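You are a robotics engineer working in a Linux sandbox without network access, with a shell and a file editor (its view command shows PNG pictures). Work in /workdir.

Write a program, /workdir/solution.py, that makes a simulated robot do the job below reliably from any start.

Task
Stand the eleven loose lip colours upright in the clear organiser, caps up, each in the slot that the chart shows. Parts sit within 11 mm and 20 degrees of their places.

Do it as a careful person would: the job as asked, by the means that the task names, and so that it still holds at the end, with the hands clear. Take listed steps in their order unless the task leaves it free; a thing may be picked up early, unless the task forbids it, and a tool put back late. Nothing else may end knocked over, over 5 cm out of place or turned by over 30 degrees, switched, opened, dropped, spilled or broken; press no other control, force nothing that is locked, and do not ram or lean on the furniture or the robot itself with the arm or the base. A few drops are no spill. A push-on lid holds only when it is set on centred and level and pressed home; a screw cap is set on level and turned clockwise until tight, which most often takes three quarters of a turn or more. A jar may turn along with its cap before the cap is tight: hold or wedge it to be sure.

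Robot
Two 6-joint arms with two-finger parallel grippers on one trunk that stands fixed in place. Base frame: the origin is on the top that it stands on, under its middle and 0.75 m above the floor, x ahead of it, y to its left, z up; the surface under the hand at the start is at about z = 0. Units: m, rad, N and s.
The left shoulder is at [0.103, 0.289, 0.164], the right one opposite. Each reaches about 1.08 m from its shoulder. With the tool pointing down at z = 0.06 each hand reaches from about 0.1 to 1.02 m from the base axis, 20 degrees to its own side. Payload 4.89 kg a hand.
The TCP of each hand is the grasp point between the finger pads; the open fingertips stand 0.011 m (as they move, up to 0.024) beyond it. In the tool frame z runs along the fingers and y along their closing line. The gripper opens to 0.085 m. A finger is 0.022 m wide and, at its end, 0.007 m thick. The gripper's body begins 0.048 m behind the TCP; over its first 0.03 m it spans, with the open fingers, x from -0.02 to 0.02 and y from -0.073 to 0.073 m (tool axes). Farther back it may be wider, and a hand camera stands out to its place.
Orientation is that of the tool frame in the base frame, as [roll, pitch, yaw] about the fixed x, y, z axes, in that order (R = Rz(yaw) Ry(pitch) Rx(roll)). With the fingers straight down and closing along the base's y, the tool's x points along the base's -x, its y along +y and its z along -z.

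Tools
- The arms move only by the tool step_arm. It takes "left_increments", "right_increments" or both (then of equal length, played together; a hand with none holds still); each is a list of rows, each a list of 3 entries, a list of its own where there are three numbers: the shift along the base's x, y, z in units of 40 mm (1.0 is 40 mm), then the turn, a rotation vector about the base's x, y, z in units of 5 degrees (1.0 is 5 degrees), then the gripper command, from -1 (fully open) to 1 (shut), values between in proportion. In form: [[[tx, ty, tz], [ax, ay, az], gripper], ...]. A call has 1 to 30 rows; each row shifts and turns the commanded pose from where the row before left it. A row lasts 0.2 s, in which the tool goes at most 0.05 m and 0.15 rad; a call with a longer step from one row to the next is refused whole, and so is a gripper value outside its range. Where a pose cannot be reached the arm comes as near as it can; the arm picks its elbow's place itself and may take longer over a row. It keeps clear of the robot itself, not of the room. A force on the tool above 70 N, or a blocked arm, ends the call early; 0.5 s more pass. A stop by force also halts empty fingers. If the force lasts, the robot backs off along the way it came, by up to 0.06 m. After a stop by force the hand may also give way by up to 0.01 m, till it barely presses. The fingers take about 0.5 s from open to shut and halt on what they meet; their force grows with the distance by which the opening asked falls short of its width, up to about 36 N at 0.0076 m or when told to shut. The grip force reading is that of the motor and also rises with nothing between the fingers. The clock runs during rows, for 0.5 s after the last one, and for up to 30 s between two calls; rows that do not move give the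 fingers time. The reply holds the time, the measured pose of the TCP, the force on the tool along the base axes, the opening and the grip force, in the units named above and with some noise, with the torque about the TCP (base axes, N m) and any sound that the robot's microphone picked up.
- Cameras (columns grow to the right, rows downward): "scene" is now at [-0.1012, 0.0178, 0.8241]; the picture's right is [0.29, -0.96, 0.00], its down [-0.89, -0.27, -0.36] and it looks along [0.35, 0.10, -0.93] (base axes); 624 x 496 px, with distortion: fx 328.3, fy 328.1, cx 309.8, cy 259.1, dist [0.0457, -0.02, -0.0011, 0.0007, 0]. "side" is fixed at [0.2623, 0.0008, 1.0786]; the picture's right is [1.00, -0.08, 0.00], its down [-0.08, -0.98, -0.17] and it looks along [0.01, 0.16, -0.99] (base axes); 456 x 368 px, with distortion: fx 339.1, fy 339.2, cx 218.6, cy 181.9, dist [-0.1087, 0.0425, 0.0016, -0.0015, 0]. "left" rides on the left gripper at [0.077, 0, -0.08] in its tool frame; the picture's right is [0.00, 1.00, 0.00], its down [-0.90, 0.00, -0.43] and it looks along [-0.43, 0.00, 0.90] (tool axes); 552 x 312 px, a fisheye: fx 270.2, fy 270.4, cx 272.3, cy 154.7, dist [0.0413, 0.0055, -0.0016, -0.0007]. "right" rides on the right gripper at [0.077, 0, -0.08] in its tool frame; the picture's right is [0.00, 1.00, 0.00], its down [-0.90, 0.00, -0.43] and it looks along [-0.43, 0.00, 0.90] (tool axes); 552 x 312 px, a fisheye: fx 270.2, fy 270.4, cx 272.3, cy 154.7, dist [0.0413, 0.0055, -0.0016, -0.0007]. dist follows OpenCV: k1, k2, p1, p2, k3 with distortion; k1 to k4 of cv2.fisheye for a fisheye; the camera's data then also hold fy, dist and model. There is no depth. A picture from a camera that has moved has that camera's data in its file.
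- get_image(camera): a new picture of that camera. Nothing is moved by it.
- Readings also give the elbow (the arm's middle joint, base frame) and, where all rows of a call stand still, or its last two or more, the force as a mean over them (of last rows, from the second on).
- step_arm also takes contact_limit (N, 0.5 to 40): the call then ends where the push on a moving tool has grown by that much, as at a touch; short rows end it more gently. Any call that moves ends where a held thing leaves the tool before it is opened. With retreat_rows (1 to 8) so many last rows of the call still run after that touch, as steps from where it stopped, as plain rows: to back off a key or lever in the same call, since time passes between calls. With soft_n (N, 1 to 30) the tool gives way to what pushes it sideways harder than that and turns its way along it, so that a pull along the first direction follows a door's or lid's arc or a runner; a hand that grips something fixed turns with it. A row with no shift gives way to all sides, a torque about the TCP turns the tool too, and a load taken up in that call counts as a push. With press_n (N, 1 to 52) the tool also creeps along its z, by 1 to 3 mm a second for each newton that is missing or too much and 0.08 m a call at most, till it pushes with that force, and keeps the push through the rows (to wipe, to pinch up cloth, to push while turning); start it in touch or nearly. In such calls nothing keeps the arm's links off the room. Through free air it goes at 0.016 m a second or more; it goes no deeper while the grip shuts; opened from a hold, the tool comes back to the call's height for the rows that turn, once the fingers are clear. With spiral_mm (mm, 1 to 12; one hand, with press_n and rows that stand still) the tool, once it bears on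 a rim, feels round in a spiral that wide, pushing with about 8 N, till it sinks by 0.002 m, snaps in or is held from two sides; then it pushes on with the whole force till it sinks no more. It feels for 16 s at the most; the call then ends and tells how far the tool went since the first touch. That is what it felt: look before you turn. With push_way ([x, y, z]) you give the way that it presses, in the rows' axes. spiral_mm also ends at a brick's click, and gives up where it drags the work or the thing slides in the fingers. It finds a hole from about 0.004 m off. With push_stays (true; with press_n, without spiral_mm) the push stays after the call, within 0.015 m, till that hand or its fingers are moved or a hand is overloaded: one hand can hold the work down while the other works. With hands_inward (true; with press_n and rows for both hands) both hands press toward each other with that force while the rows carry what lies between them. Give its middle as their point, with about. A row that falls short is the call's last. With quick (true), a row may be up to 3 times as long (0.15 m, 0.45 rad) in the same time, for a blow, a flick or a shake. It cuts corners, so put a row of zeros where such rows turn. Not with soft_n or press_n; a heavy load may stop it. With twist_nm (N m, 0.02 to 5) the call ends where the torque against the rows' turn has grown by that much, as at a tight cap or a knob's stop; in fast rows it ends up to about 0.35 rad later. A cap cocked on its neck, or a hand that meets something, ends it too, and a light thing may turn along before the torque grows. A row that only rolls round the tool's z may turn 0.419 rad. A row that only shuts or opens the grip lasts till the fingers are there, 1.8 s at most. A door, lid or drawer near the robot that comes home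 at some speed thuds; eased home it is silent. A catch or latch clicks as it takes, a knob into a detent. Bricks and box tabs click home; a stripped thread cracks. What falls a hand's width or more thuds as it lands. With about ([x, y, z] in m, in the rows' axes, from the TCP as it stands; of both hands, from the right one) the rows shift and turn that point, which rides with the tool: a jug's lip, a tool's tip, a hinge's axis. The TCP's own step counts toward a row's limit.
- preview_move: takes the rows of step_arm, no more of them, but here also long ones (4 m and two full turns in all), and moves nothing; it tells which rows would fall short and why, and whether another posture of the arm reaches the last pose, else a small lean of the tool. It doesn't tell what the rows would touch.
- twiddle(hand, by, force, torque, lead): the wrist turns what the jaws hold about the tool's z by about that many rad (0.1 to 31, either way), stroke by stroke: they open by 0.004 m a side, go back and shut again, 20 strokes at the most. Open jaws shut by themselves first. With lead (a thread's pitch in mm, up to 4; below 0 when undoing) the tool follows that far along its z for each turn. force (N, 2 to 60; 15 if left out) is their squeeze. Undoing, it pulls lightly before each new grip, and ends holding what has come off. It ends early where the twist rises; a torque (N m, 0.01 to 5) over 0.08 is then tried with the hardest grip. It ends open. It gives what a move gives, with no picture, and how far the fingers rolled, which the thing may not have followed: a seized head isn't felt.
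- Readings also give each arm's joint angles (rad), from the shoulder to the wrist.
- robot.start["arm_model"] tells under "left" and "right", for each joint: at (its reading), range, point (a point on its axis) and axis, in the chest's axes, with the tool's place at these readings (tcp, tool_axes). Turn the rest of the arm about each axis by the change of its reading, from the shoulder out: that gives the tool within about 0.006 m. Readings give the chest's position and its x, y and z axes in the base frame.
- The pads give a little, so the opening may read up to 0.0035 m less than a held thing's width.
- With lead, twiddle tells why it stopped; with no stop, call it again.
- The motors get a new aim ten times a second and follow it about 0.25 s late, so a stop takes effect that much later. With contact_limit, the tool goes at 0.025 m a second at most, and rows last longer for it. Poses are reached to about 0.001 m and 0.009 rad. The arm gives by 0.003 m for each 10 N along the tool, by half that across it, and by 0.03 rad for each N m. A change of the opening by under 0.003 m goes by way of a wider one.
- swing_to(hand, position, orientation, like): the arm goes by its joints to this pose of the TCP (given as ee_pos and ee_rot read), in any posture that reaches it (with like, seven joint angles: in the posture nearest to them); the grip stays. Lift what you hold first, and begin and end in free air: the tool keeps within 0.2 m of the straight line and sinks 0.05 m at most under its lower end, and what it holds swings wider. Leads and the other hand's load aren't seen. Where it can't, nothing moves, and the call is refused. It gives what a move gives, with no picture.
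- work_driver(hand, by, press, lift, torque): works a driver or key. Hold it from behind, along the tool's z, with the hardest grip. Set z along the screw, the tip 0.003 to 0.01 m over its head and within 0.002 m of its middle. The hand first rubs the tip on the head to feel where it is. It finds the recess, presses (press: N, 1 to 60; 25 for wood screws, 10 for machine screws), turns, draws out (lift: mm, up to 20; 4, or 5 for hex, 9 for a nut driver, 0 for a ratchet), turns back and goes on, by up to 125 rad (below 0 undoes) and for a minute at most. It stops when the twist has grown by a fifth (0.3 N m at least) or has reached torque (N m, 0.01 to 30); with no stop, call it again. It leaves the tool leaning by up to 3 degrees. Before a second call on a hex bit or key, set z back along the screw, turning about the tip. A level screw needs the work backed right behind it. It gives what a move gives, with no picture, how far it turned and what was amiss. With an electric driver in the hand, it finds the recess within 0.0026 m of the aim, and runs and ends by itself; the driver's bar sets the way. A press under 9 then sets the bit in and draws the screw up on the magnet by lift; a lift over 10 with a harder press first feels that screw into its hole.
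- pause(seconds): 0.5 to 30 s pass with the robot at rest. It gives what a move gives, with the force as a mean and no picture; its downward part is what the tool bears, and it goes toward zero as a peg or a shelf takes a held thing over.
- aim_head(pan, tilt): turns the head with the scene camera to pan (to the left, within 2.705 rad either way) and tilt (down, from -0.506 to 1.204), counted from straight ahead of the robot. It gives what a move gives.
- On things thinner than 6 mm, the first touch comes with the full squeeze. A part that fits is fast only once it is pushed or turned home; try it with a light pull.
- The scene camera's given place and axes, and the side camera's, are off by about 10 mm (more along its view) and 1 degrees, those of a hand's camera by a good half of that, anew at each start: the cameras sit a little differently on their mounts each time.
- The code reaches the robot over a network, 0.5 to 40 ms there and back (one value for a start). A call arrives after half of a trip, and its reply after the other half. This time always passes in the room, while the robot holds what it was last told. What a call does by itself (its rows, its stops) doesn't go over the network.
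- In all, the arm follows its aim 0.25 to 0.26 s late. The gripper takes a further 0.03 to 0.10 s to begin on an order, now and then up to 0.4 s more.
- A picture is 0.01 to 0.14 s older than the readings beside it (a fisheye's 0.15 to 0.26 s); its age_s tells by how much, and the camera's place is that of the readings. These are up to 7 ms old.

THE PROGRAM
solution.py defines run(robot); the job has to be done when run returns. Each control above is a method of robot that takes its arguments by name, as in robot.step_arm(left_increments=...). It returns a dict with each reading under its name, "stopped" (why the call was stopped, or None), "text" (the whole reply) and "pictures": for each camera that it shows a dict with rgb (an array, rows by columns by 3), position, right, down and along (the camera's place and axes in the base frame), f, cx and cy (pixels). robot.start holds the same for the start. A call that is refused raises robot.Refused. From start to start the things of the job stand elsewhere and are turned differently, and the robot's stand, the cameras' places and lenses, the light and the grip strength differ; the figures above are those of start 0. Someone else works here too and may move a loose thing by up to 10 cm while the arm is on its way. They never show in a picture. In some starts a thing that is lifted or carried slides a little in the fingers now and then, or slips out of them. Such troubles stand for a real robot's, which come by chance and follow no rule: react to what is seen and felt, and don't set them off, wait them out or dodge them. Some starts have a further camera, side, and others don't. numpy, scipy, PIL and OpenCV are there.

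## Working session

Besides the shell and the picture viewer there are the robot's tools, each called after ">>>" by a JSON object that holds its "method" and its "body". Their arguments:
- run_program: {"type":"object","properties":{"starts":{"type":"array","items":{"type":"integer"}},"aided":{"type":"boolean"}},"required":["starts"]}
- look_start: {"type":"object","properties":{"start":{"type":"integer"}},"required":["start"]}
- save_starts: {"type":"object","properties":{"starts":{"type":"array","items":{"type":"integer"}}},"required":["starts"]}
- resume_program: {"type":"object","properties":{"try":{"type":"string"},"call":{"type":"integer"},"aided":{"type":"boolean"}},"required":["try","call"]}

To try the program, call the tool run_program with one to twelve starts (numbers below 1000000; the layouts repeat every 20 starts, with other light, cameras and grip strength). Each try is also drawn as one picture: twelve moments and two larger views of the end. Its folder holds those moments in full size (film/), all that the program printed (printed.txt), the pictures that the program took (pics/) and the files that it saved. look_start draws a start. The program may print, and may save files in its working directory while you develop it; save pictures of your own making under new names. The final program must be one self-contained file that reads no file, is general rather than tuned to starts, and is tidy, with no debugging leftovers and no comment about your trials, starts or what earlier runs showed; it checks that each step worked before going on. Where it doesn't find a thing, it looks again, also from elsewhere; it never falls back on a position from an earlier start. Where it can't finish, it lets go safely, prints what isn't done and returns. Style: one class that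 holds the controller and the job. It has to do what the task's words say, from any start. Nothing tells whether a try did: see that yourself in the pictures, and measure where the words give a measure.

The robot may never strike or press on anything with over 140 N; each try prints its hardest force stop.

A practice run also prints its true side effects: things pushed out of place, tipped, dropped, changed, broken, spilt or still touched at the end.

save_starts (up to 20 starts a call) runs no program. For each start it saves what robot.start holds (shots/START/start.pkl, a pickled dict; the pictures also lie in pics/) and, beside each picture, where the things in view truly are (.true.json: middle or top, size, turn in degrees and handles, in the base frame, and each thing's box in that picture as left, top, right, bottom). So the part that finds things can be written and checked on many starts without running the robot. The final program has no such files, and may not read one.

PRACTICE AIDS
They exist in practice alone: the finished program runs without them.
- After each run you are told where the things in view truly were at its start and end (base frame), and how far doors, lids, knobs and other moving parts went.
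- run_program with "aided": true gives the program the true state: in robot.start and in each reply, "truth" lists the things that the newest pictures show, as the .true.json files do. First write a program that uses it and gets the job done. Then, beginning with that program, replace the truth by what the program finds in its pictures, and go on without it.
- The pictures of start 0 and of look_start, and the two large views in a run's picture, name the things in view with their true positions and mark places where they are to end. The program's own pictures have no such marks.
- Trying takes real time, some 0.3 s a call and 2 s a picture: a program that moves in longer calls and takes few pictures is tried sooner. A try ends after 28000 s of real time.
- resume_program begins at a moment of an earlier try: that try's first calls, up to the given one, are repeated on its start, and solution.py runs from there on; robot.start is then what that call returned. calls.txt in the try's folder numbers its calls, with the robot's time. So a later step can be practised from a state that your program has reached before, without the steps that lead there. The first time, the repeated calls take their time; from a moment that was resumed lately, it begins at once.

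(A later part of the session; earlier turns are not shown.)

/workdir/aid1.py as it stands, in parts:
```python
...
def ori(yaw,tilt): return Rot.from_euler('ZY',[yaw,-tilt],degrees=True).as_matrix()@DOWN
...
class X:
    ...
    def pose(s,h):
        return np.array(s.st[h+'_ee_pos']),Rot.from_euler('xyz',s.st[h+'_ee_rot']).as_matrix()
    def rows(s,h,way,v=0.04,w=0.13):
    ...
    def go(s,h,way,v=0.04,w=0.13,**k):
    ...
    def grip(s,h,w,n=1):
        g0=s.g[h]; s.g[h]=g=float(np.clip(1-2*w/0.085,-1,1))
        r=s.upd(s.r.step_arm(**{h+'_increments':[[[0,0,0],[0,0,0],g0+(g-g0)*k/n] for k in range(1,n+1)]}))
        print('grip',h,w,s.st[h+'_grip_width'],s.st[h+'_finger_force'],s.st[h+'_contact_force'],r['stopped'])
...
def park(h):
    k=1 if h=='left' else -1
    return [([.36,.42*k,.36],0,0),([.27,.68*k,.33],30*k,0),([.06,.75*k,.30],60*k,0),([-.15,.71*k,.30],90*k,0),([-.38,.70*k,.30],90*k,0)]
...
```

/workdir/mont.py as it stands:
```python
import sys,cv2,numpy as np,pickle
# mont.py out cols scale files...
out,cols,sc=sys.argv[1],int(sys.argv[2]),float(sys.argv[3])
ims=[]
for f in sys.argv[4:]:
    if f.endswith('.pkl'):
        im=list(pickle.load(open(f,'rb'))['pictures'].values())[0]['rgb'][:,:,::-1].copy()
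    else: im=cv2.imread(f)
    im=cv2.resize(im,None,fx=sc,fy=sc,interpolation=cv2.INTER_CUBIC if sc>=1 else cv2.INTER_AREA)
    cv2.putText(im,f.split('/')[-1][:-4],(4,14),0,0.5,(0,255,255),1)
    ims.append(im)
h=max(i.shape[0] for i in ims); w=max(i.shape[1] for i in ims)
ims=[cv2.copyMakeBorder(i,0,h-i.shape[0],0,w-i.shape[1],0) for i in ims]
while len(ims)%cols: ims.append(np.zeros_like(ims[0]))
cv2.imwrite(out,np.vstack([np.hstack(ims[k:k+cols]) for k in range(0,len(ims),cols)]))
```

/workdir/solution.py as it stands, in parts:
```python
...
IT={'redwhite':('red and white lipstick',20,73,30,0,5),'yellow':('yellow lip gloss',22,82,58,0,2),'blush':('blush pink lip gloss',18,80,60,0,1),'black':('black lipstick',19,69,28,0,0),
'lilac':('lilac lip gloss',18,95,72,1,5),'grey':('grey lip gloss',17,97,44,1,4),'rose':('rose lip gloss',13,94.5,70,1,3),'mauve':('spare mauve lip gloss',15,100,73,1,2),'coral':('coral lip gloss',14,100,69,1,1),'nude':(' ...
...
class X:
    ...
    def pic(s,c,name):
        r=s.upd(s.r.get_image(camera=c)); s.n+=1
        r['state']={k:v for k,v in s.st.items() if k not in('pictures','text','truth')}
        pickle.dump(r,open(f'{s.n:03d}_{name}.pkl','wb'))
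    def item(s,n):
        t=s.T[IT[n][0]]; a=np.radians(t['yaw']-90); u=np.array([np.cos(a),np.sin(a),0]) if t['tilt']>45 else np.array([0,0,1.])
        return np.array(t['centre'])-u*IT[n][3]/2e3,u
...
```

```bash
cd /workdir; python mont.py tmp/a.png 3 1.1 runs/010_start1/00[1-9]*.pkl; python mont.py tmp/b.png 3 1.1 runs/010_start5/0{13,14,15,16,17,18,19,20,28}*.pkl; ls runs/010_start5 | tr '\n' ' '
```

```text
001_survey.pkl 002_survey.pkl 003_org.pkl 004_org.pkl 005_org.pkl 006_org.pkl 007_chart.pkl 008_redwhite_hover.pkl 009_redwhite_grip.pkl 010_redwhite_up.pkl 011_redwhite_over.pkl 012_redwhite_placed.pkl 013_yellow_hover.pkl 014_yellow_lift.pkl 015_yellow_carried.pkl 016_yellow_stage.pkl 017_yellow_grip.pkl 018_yellow_up.pkl 019_yellow_over.pkl 020_yellow_placed.pkl 021_blush_hover.pkl 022_blush_lift.pkl 023_blush_carried.pkl 024_blush_stage.pkl 025_blush_grip.pkl 026_blush_up.pkl 027_blush_over.pkl 028_blush_placed.pkl 029_black_hover.pkl 030_black_grip.pkl 031_black_up.pkl 032_black_over.pkl 033_black_placed.pkl 034_lilac_hover.pkl 035_lilac_lift.pkl 036_lilac_carried.pkl 037_lilac_stage.pkl 038_lilac_grip.pkl 039_lilac_up.pkl 040_lilac_over.pkl 041_lilac_placed.pkl 042_grey_hover.pkl 043_grey_lift.pkl 044_grey_carried.pkl 045_grey_stage.pkl 046_grey_grip.pkl 047_grey_up.pkl 048_grey_over.pkl 049_grey_placed.pkl 050_rose_hover.pkl 051_rose_lift.pkl 052_rose_carried.pkl 053_rose_stage.pkl 054_rose_grip.pkl 055_rose_up.pkl 056_rose_over.pkl 057_rose_placed.pkl 058_mauve_hover.pkl 059_mauve_lift.pkl 060_mauve_carried.pkl 061_mauve_stage.pkl 062_mauve_grip.pkl 063_mauve_up.pkl 064_mauve_over.pkl 065_mauve_placed.pkl 066_coral_hover.pkl 067_coral_lift.pkl 068_coral_carried.pkl 069_coral_stage.pkl 070_coral_grip.pkl 071_coral_up.pkl 072_coral_over.pkl 073_coral_placed.pkl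 074_nude_hover.pkl 075_nude_lift.pkl 076_nude_carried.pkl 077_nude_stage.pkl 078_nude_grip.pkl 079_nude_up.pkl 080_nude_over.pkl 081_nude_placed.pkl 082_cherry_hover.pkl 083_cherry_lift.pkl 084_cherry_carried.pkl 085_cherry_stage.pkl 086_cherry_grip.pkl 087_cherry_up.pkl 088_cherry_over.pkl 089_cherry_placed.pkl 090_end.pkl calls.txt film film.png pics printed.txt solution.py 
```

View /workdir/tmp/a.png

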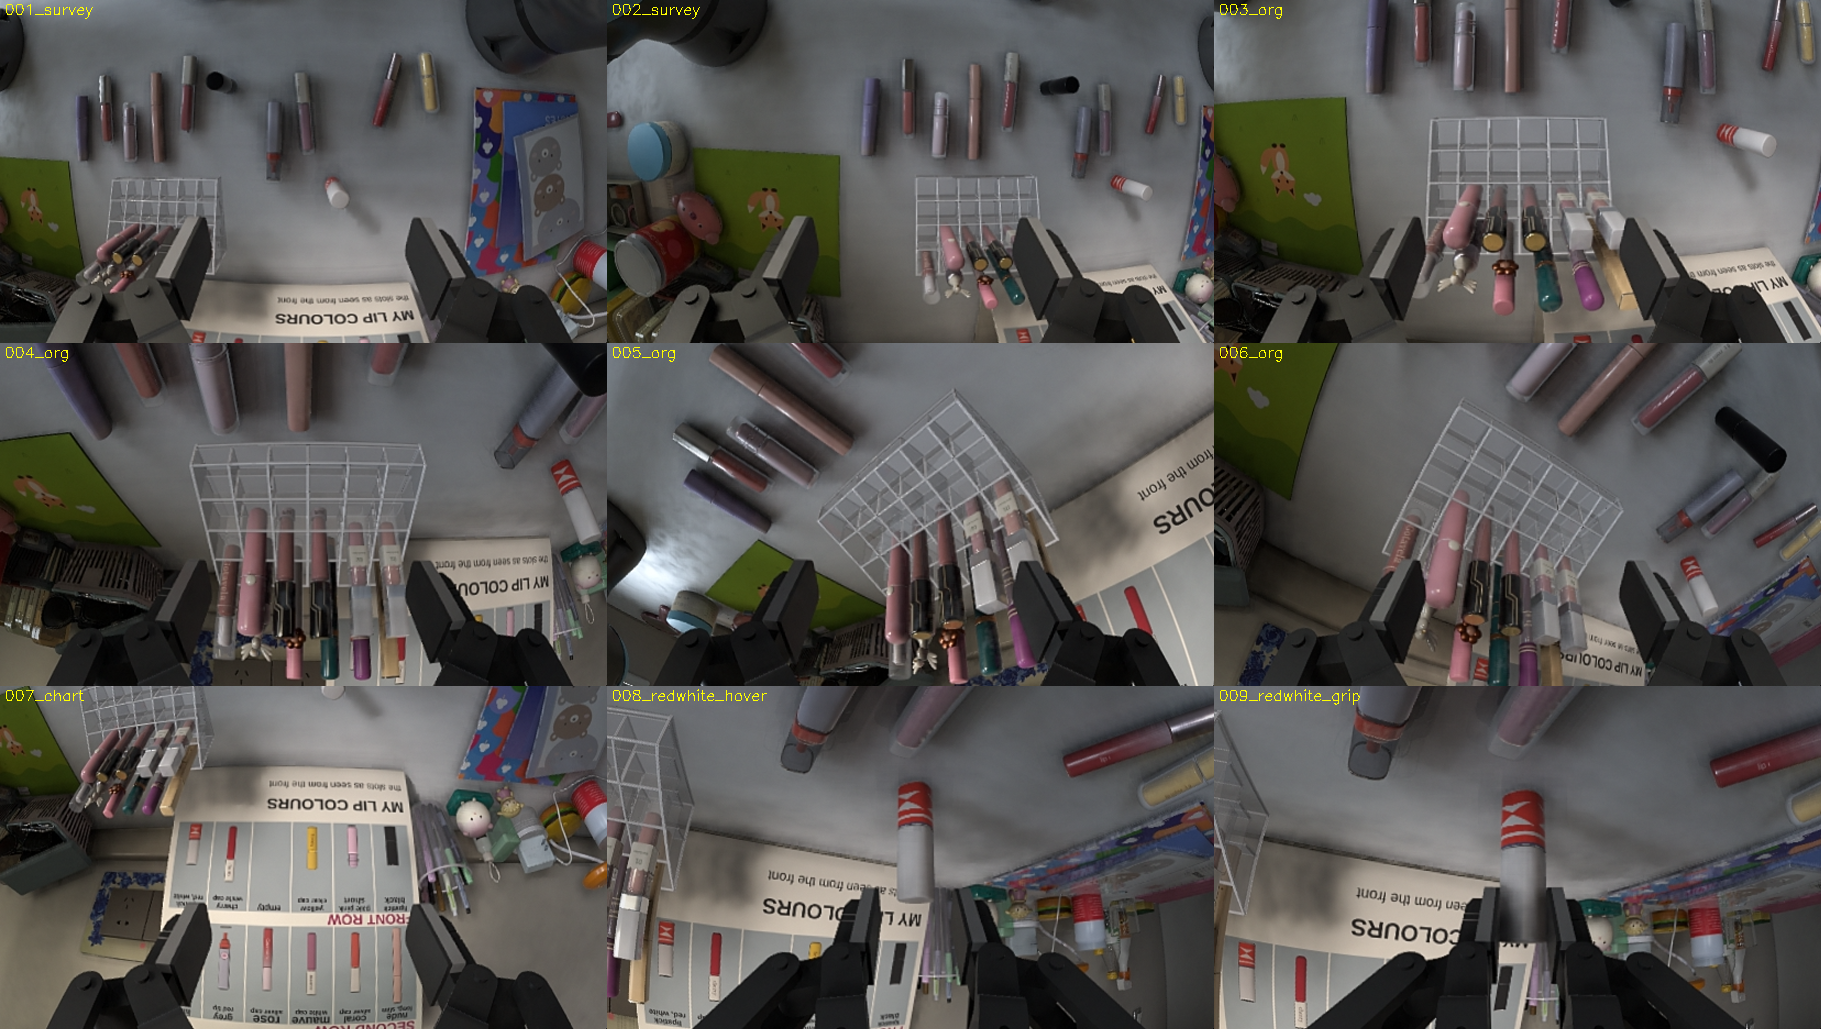

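View /workdir/tmp/b.png

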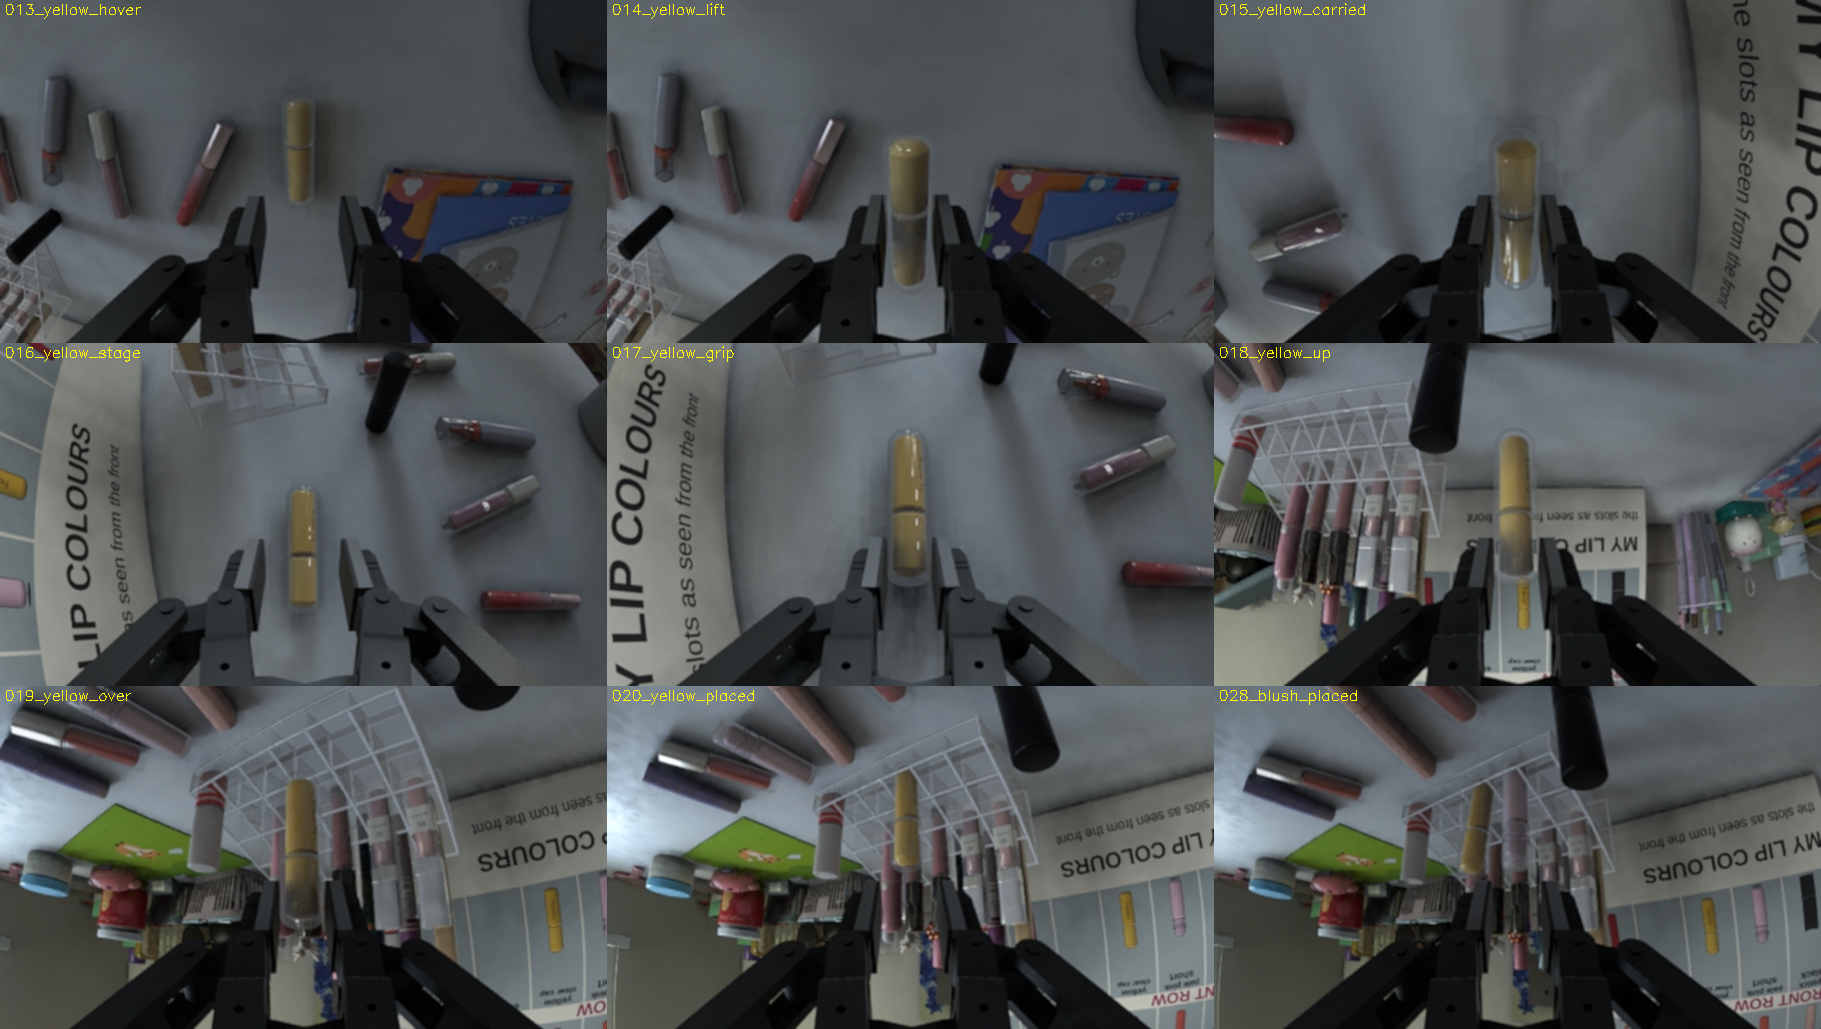

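```bash
cd /workdir; cat > t.py <<'E'
import pickle,glob,numpy as np
for run in ['009_start0','010_start1','010_start5','010_start14']:
    print('==',run); last={}
    for f in sorted(glob.glob(f'runs/{run}/*.pkl')):
        r=pickle.load(open(f,'rb')); tag=f.split('/')[-1][:-4]
        for t in r.get('truth',[]):
            n=t['name']; c=np.array(t['centre'])
            if n in last and np.linalg.norm(c-last[n][0])>.0018:
                key=tag.split('_')[1]
                if not (key in n.replace(' and ','') ): print(tag,n,last[n],c,t.get('tilt'))
            last[n]=(c,tag)
print(sorted(last))
E
python t.py | cut -c1-220
```

```text
== 009_start0
== 010_start1
028_blush_placed yellow lip gloss (array([ 0.298, -0.051,  0.032]), '027_blush_over') [ 0.298 -0.054  0.032] 7
028_blush_placed yellow lip gloss wand (array([ 0.298, -0.052,  0.053]), '027_blush_over') [ 0.298 -0.056  0.053] 7
== 010_start5
028_blush_placed yellow lip gloss (array([ 0.349, -0.152,  0.032]), '027_blush_over') [ 0.347 -0.154  0.032] 6
028_blush_placed yellow lip gloss wand (array([ 0.349, -0.152,  0.053]), '027_blush_over') [ 0.346 -0.155  0.053] 6
== 010_start14
028_blush_placed yellow lip gloss (array([ 0.299, -0.151,  0.032]), '027_blush_over') [ 0.299 -0.154  0.032] 6
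028_blush_placed yellow lip gloss wand (array([ 0.299, -0.151,  0.053]), '027_blush_over') [ 0.299 -0.156  0.053] 6
['beige square lip gloss', 'beige square lip gloss wand', 'black lipstick', 'black lipstick cap', 'black-capped rosewood lip gloss', 'black-capped rosewood lip gloss wand', 'black-capped terracotta lip gloss', 'black-cap
```

```bash
cd /workdir
sed -n '1,/^def run/p' aid1.py | head -n -1 > base1.py
cat base1.py > solution.py; cat >> solution.py <<'E'
def run(robot):
    x=X(robot); L='left'; Z=np.array([0,0,1.])
    for h in('right','left'):
        p=x.pose(h)[0]; x.go(h,[([0.36,p[1],0.40],0,0)]+(park(h) if h=='right' else []))
    x.go(L,[([0.30,0.0,0.22],0,0)]); x.grip(L,.03)
    out={}
    for X_ in (.11,.15,.19,.23,.27):
        for Y in (-.38,-.32,-.25,0,.12,.2,.26,.32):
            for d in (-30,0,30):
                for rev in (0,1):
                    if rev and -.3<Y<.25: continue
                    for t in (0,20,40):
                        yaw=d if not rev else (d-180 if Y<0 else d+150)
                        tilt=t if rev else -t
                        c=np.array([X_,Y,0.]); R=ori(yaw,tilt); p=c+Z*.002-R@np.array([0,0,.0243])+Z*.011*np.sin(np.radians(t))
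                        way=[([.3,np.clip(Y,-.25,.15),.2],yaw,tilt),(p+Z*.09,yaw,tilt),(p,yaw,tilt)]
                        r=robot.preview_move(left_increments=x.rows(L,way,.15,.6))
                        out[X_,Y,d,rev,t]=r['text']
                        if 'short' not in r['text']: break
    pickle.dump(out,open('reach.pkl','wb'))
E
```

```text
(no output)
```

>>> {"method": "run_program", "body": {"starts": [0]}}

```text
start 0: the program ran to its end; ended at 24 s after 327 calls; force stops 0; side effects: none; picture: runs/011_start0/film.png
truly, at the start (base frame, m): slim nude lip gloss middle [0.263, -0.059, 0.007], turned -83.0 degrees; coral lip gloss middle [0.273, -0.154, 0.007], turned -78.0 degrees; spare mauve lip gloss middle [0.226, 0.137, 0.008], turned -103.0 degrees; rose lip gloss middle [0.243, 0.231, 0.007], turned -79.0 degrees; grey lip gloss middle [0.273, 0.089, 0.008], turned -81.0 degrees; lilac lip gloss middle [0.226, -0.218, 0.008], turned -109.0 degrees; black lipstick middle [0.215, 0.032, 0.014], turned 130.0 degrees; blush pink lip gloss middle [0.244, -0.101, 0.009], turned -89.0 degrees; yellow lip gloss middle [0.23, 0.285, 0.011], turned -98.0 degrees; spare cherry lip gloss middle [0.258, -0.014, 0.008], turned -83.0 degrees; red and white lipstick middle [0.336, 0.19, 0.015], turned -33.0 degrees; pink rosette lip gloss wand middle [0.427, -0.074, 0.102], turned -90.0 degrees; dark teal lip gloss wand middle [0.427, -0.047, 0.103], turned -90.0 degrees; plum lip gloss wand middle [0.427, -0.022, 0.103], turned -90.0 degrees; brick-red lip gloss wand middle [0.428, -0.13, 0.095], turned -90.0 degrees; beige square lip gloss wand middle [0.427, 0.0, 0.103], turned -90.0 degrees
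truly, at the end (base frame, m): slim nude lip gloss middle [0.263, -0.059, 0.007], turned -83.0 degrees; coral lip gloss middle [0.273, -0.154, 0.007], turned -78.0 degrees; spare mauve lip gloss middle [0.226, 0.137, 0.008], turned -103.0 degrees; rose lip gloss middle [0.243, 0.231, 0.007], turned -79.0 degrees; grey lip gloss middle [0.273, 0.089, 0.008], turned -81.0 degrees; lilac lip gloss middle [0.226, -0.218, 0.008], turned -109.0 degrees; black lipstick middle [0.215, 0.032, 0.014], turned 130.0 degrees; blush pink lip gloss middle [0.244, -0.101, 0.009], turned -89.0 degrees; yellow lip gloss middle [0.23, 0.285, 0.011], turned -98.0 degrees; spare cherry lip gloss middle [0.258, -0.014, 0.008], turned -83.0 degrees; red and white lipstick middle [0.336, 0.19, 0.015], turned -33.0 degrees; square dusty pink lip gloss wand middle [0.401, -0.001, 0.079], turned -90.0 degrees; beige square lip gloss wand middle [0.427, 0.0, 0.103], turned -90.0 degrees; plum lip gloss wand middle [0.427, -0.022, 0.103], turned -90.0 degrees; square mauve-pink lip gloss wand middle [0.401, -0.027, 0.078], turned -90.0 degrees; dark teal lip gloss wand middle [0.427, -0.047, 0.103], turned -90.0 degrees
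go right [-0.38 -0.7   0.3 ] -90 0 err [-0.8 -0.9  0.1] [ 0.  -0.2  0. ] F [-0.4, -0.6, -1.0] w 0.0852 t 7.2 
go left [0.36   0.4306 0.4   ] 0 0 err [-0.2 -2.   0.9] [-0.  -0.3 -0. ] F [0.1, 0.2, 0.1] w 0.0849 t 1.2 
go left [0.3  0.   0.22] 0 0 err [-0.6  1.4 -0.1] [ 0.3  0.2 -0. ] F [0.0, -0.2, 0.4] w 0.0849 t 2.7 
grip left 0.03 0.0303 0.1 [-0.6, 0.3, 0.1] None
```

```bash
cd /workdir; cat > t.py <<'E'
import pickle,re,collections
o=pickle.load(open('runs/011_start0/reach.pkl','rb'))
for Y in (-.38,-.32,-.25,0,.12,.2,.26,.32):
    for rev in (0,1):
        s=''
        for X in (.11,.15,.19,.23,.27):
            for d in (-30,0,30):
                ok=[t for t in (0,20,40) if (X,Y,d,rev,t) in o and 'short' not in o[X,Y,d,rev,t]]
                s+= ('%2d '%ok[0] if ok else ' - ' if (X,Y,d,rev,0) in o else '   ')
            s+='| '
        if s.strip(' |'): print('%5.2f'%Y,rev,s)
print(collections.Counter(re.sub(r'[-\d.]+','',v)[:150] for v in o.values()).most_common(12))
E
python t.py
```

```text
-0.38 0  -  -  - |  -  -  - | 20 20 20 |  0 20 20 |  0  0  0 | 
-0.38 1  -  -  - |  -  -  - | 20  0  0 |  0  0  0 |  0  0  0 | 
-0.32 0  -  -  - | 40 20 20 |  0  0 20 |  0  0  0 |  0  0  0 | 
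-0.32 1  -  -  - | 40 20  0 |  0  0  0 |  0  0  0 |  0  0  0 | 
-0.25 0  0  0  0 |  0  0  0 |  0  0  0 |  0  0  0 |  0  0  0 | 
 0.00 0  0  0  0 |  0  0  0 |  0  0  0 |  0  0  0 |  0  0  0 | 
 0.12 0  0  0  0 |  0  0  0 |  0  0  0 |  0  0  0 |  0  0  0 | 
 0.20 0 20 20  - | 20 20 20 |  0  0  0 |  0  0  0 |  0  0  0 | 
 0.26 0 40  -  - | 20 40  - | 20 20 40 | 20 20 20 |  0  0  0 | 
 0.26 1 20  -  - | 20 20  - | 20 20  - | 20 20  - |  0  0  - | 
 0.32 0  -  -  - | 40  -  - | 20 40  - | 20 20 40 | 20 20 20 | 
 0.32 1  -  -  - | 40  -  - | 20 20  - | 20 20  - | 20 20  - | 
[('every row is in reach', 138), ("left hand would fall short: row ,  (row : the arm would meet the robot's body; short by  m and  rad; no clear posture reaches the last pose from here;", 41), ('left hand would fall short: row ,  (row : the arm would meet the other arm; short by  m and  rad; no clear posture reaches the last pose from here)', 35), ("left hand would fall short: row  (row : the arm would meet the robot's body; short by  m and  rad; no clear posture reaches the last pose from here; i", 30), ("left hand would fall short: row ,  (row : the arm would meet the robot's body; short by  m and  rad; no clear posture reaches the last pose from here)", 13), ('left hand would fall short: row , , , ,  (row : joint  at its end ( is at the shoulder); short by  m and  rad; no clear posture reaches the last pose ', 12), ("left hand would fall short: row  (row : the arm would meet the robot's body; short by  m and  rad; another posture of the arm reaches the last pose)", 9), ('left hand would fall short: row , , ,  (row : joint  at its end ( is at the shoulder); short by  m and  rad; another posture of the arm reaches the la', 9), ('left hand would fall short: row , , , ,  (row : joint  at its end ( is at the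 shoulder); short by  m and  rad; another posture of the arm reaches the ', 9), ('left hand would fall short: row ,  (row : the arm would meet the other arm; short by  m and  rad; no clear posture reaches the last pose from here; it', 6), ("left hand would fall short: row  (row : the arm would meet the robot's body; short by  m and  rad; no clear posture reaches the last pose from here)", 5), ('left hand would fall short: row ,  (row : joint  at its end ( is at the shoulder); short by  m and  rad; no clear posture reaches the last pose from h', 4)]
```

```bash
cd /workdir
cat base1.py | sed 's/^        print(.go.,h.*$//; s/^        print(.grip.,h.*$//' > solution.py; cat >> solution.py <<'E'
def run(robot):
    x=X(robot); L='left'; Z=np.array([0,0,1.])
    for h in('right','left'):
        p=x.pose(h)[0]; x.go(h,[([0.36,p[1],0.40],0,0)]+(park(h) if h=='right' else []))
    for y in (.17,-.03,-.23):
        x.go(L,[([0.29,y,0.23],0,-12)]); x.pic(L,'survey')
    off=np.zeros(3)
    for n,c in [('pink rosette',(.427,-.074)),('dark teal',(.427,-.047)),('plum',(.427,-.022)),('beige square',(.427,0)),('black-capped terracotta',(.402,-.081)),('pink pearl',(.402,-.105)),('brick-red',(.428,-.13))]:
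        if n+' lip gloss wand' in x.T: off[:2]=np.round((np.array(x.T[n+' lip gloss wand']['centre'][:2])-c)/.05)*.05
    O=np.array([.3363,-.0651,0])+off; pickle.dump(O,open('O.pk','wb'))
    def aim(P,yaw,tilt,d):
        R=ori(yaw,tilt); return (P-d*(R@np.array([-0.43,0,0.903]))-R@np.array([0.077,0,-0.08]),yaw,tilt)
    for yaw,tilt,d in [(0,-10,0.27),(-45,20,0.23),(0,35,0.22),(40,15,0.23)]:
        x.go(L,[aim(O+[.04,0,.03],yaw,tilt,d)]); x.pic(L,'org')
    x.go(L,[(O+[0.02,0.19,0.33],0,45)]); x.pic(L,'chart')
    x.go(L,[(O+[0.0,0.12,0.30],10,55)]); x.pic(L,'chart')
    x.go(L,[([.3,.1,.2],0,0)]); x.grip(L,.03)
    for n in ['redwhite','yellow','rose','mauve','grey','black','cherry','nude','blush','coral','lilac']:
        if IT[n][0] not in x.T: print('unseen',n); continue
        b,u=x.item(n); c=b+u*IT[n][2]/2e3; yaw=(np.degrees(np.arctan2(u[1],u[0]))%360)-180 if u[2]<.5 else 0
        for tilt in (-12,-25,-35):
            way=[aim(c+np.array([np.cos(np.radians(yaw)),np.sin(np.radians(yaw)),0])*.02,yaw,tilt,.21)]
            if 'short' not in robot.preview_move(left_increments=x.rows(L,way,.15,.5))['text']: 
                x.go(L,way); x.pic(L,n+'_hover'); break
        else: print('no hover',n)
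E
```

```text
(no output)
```

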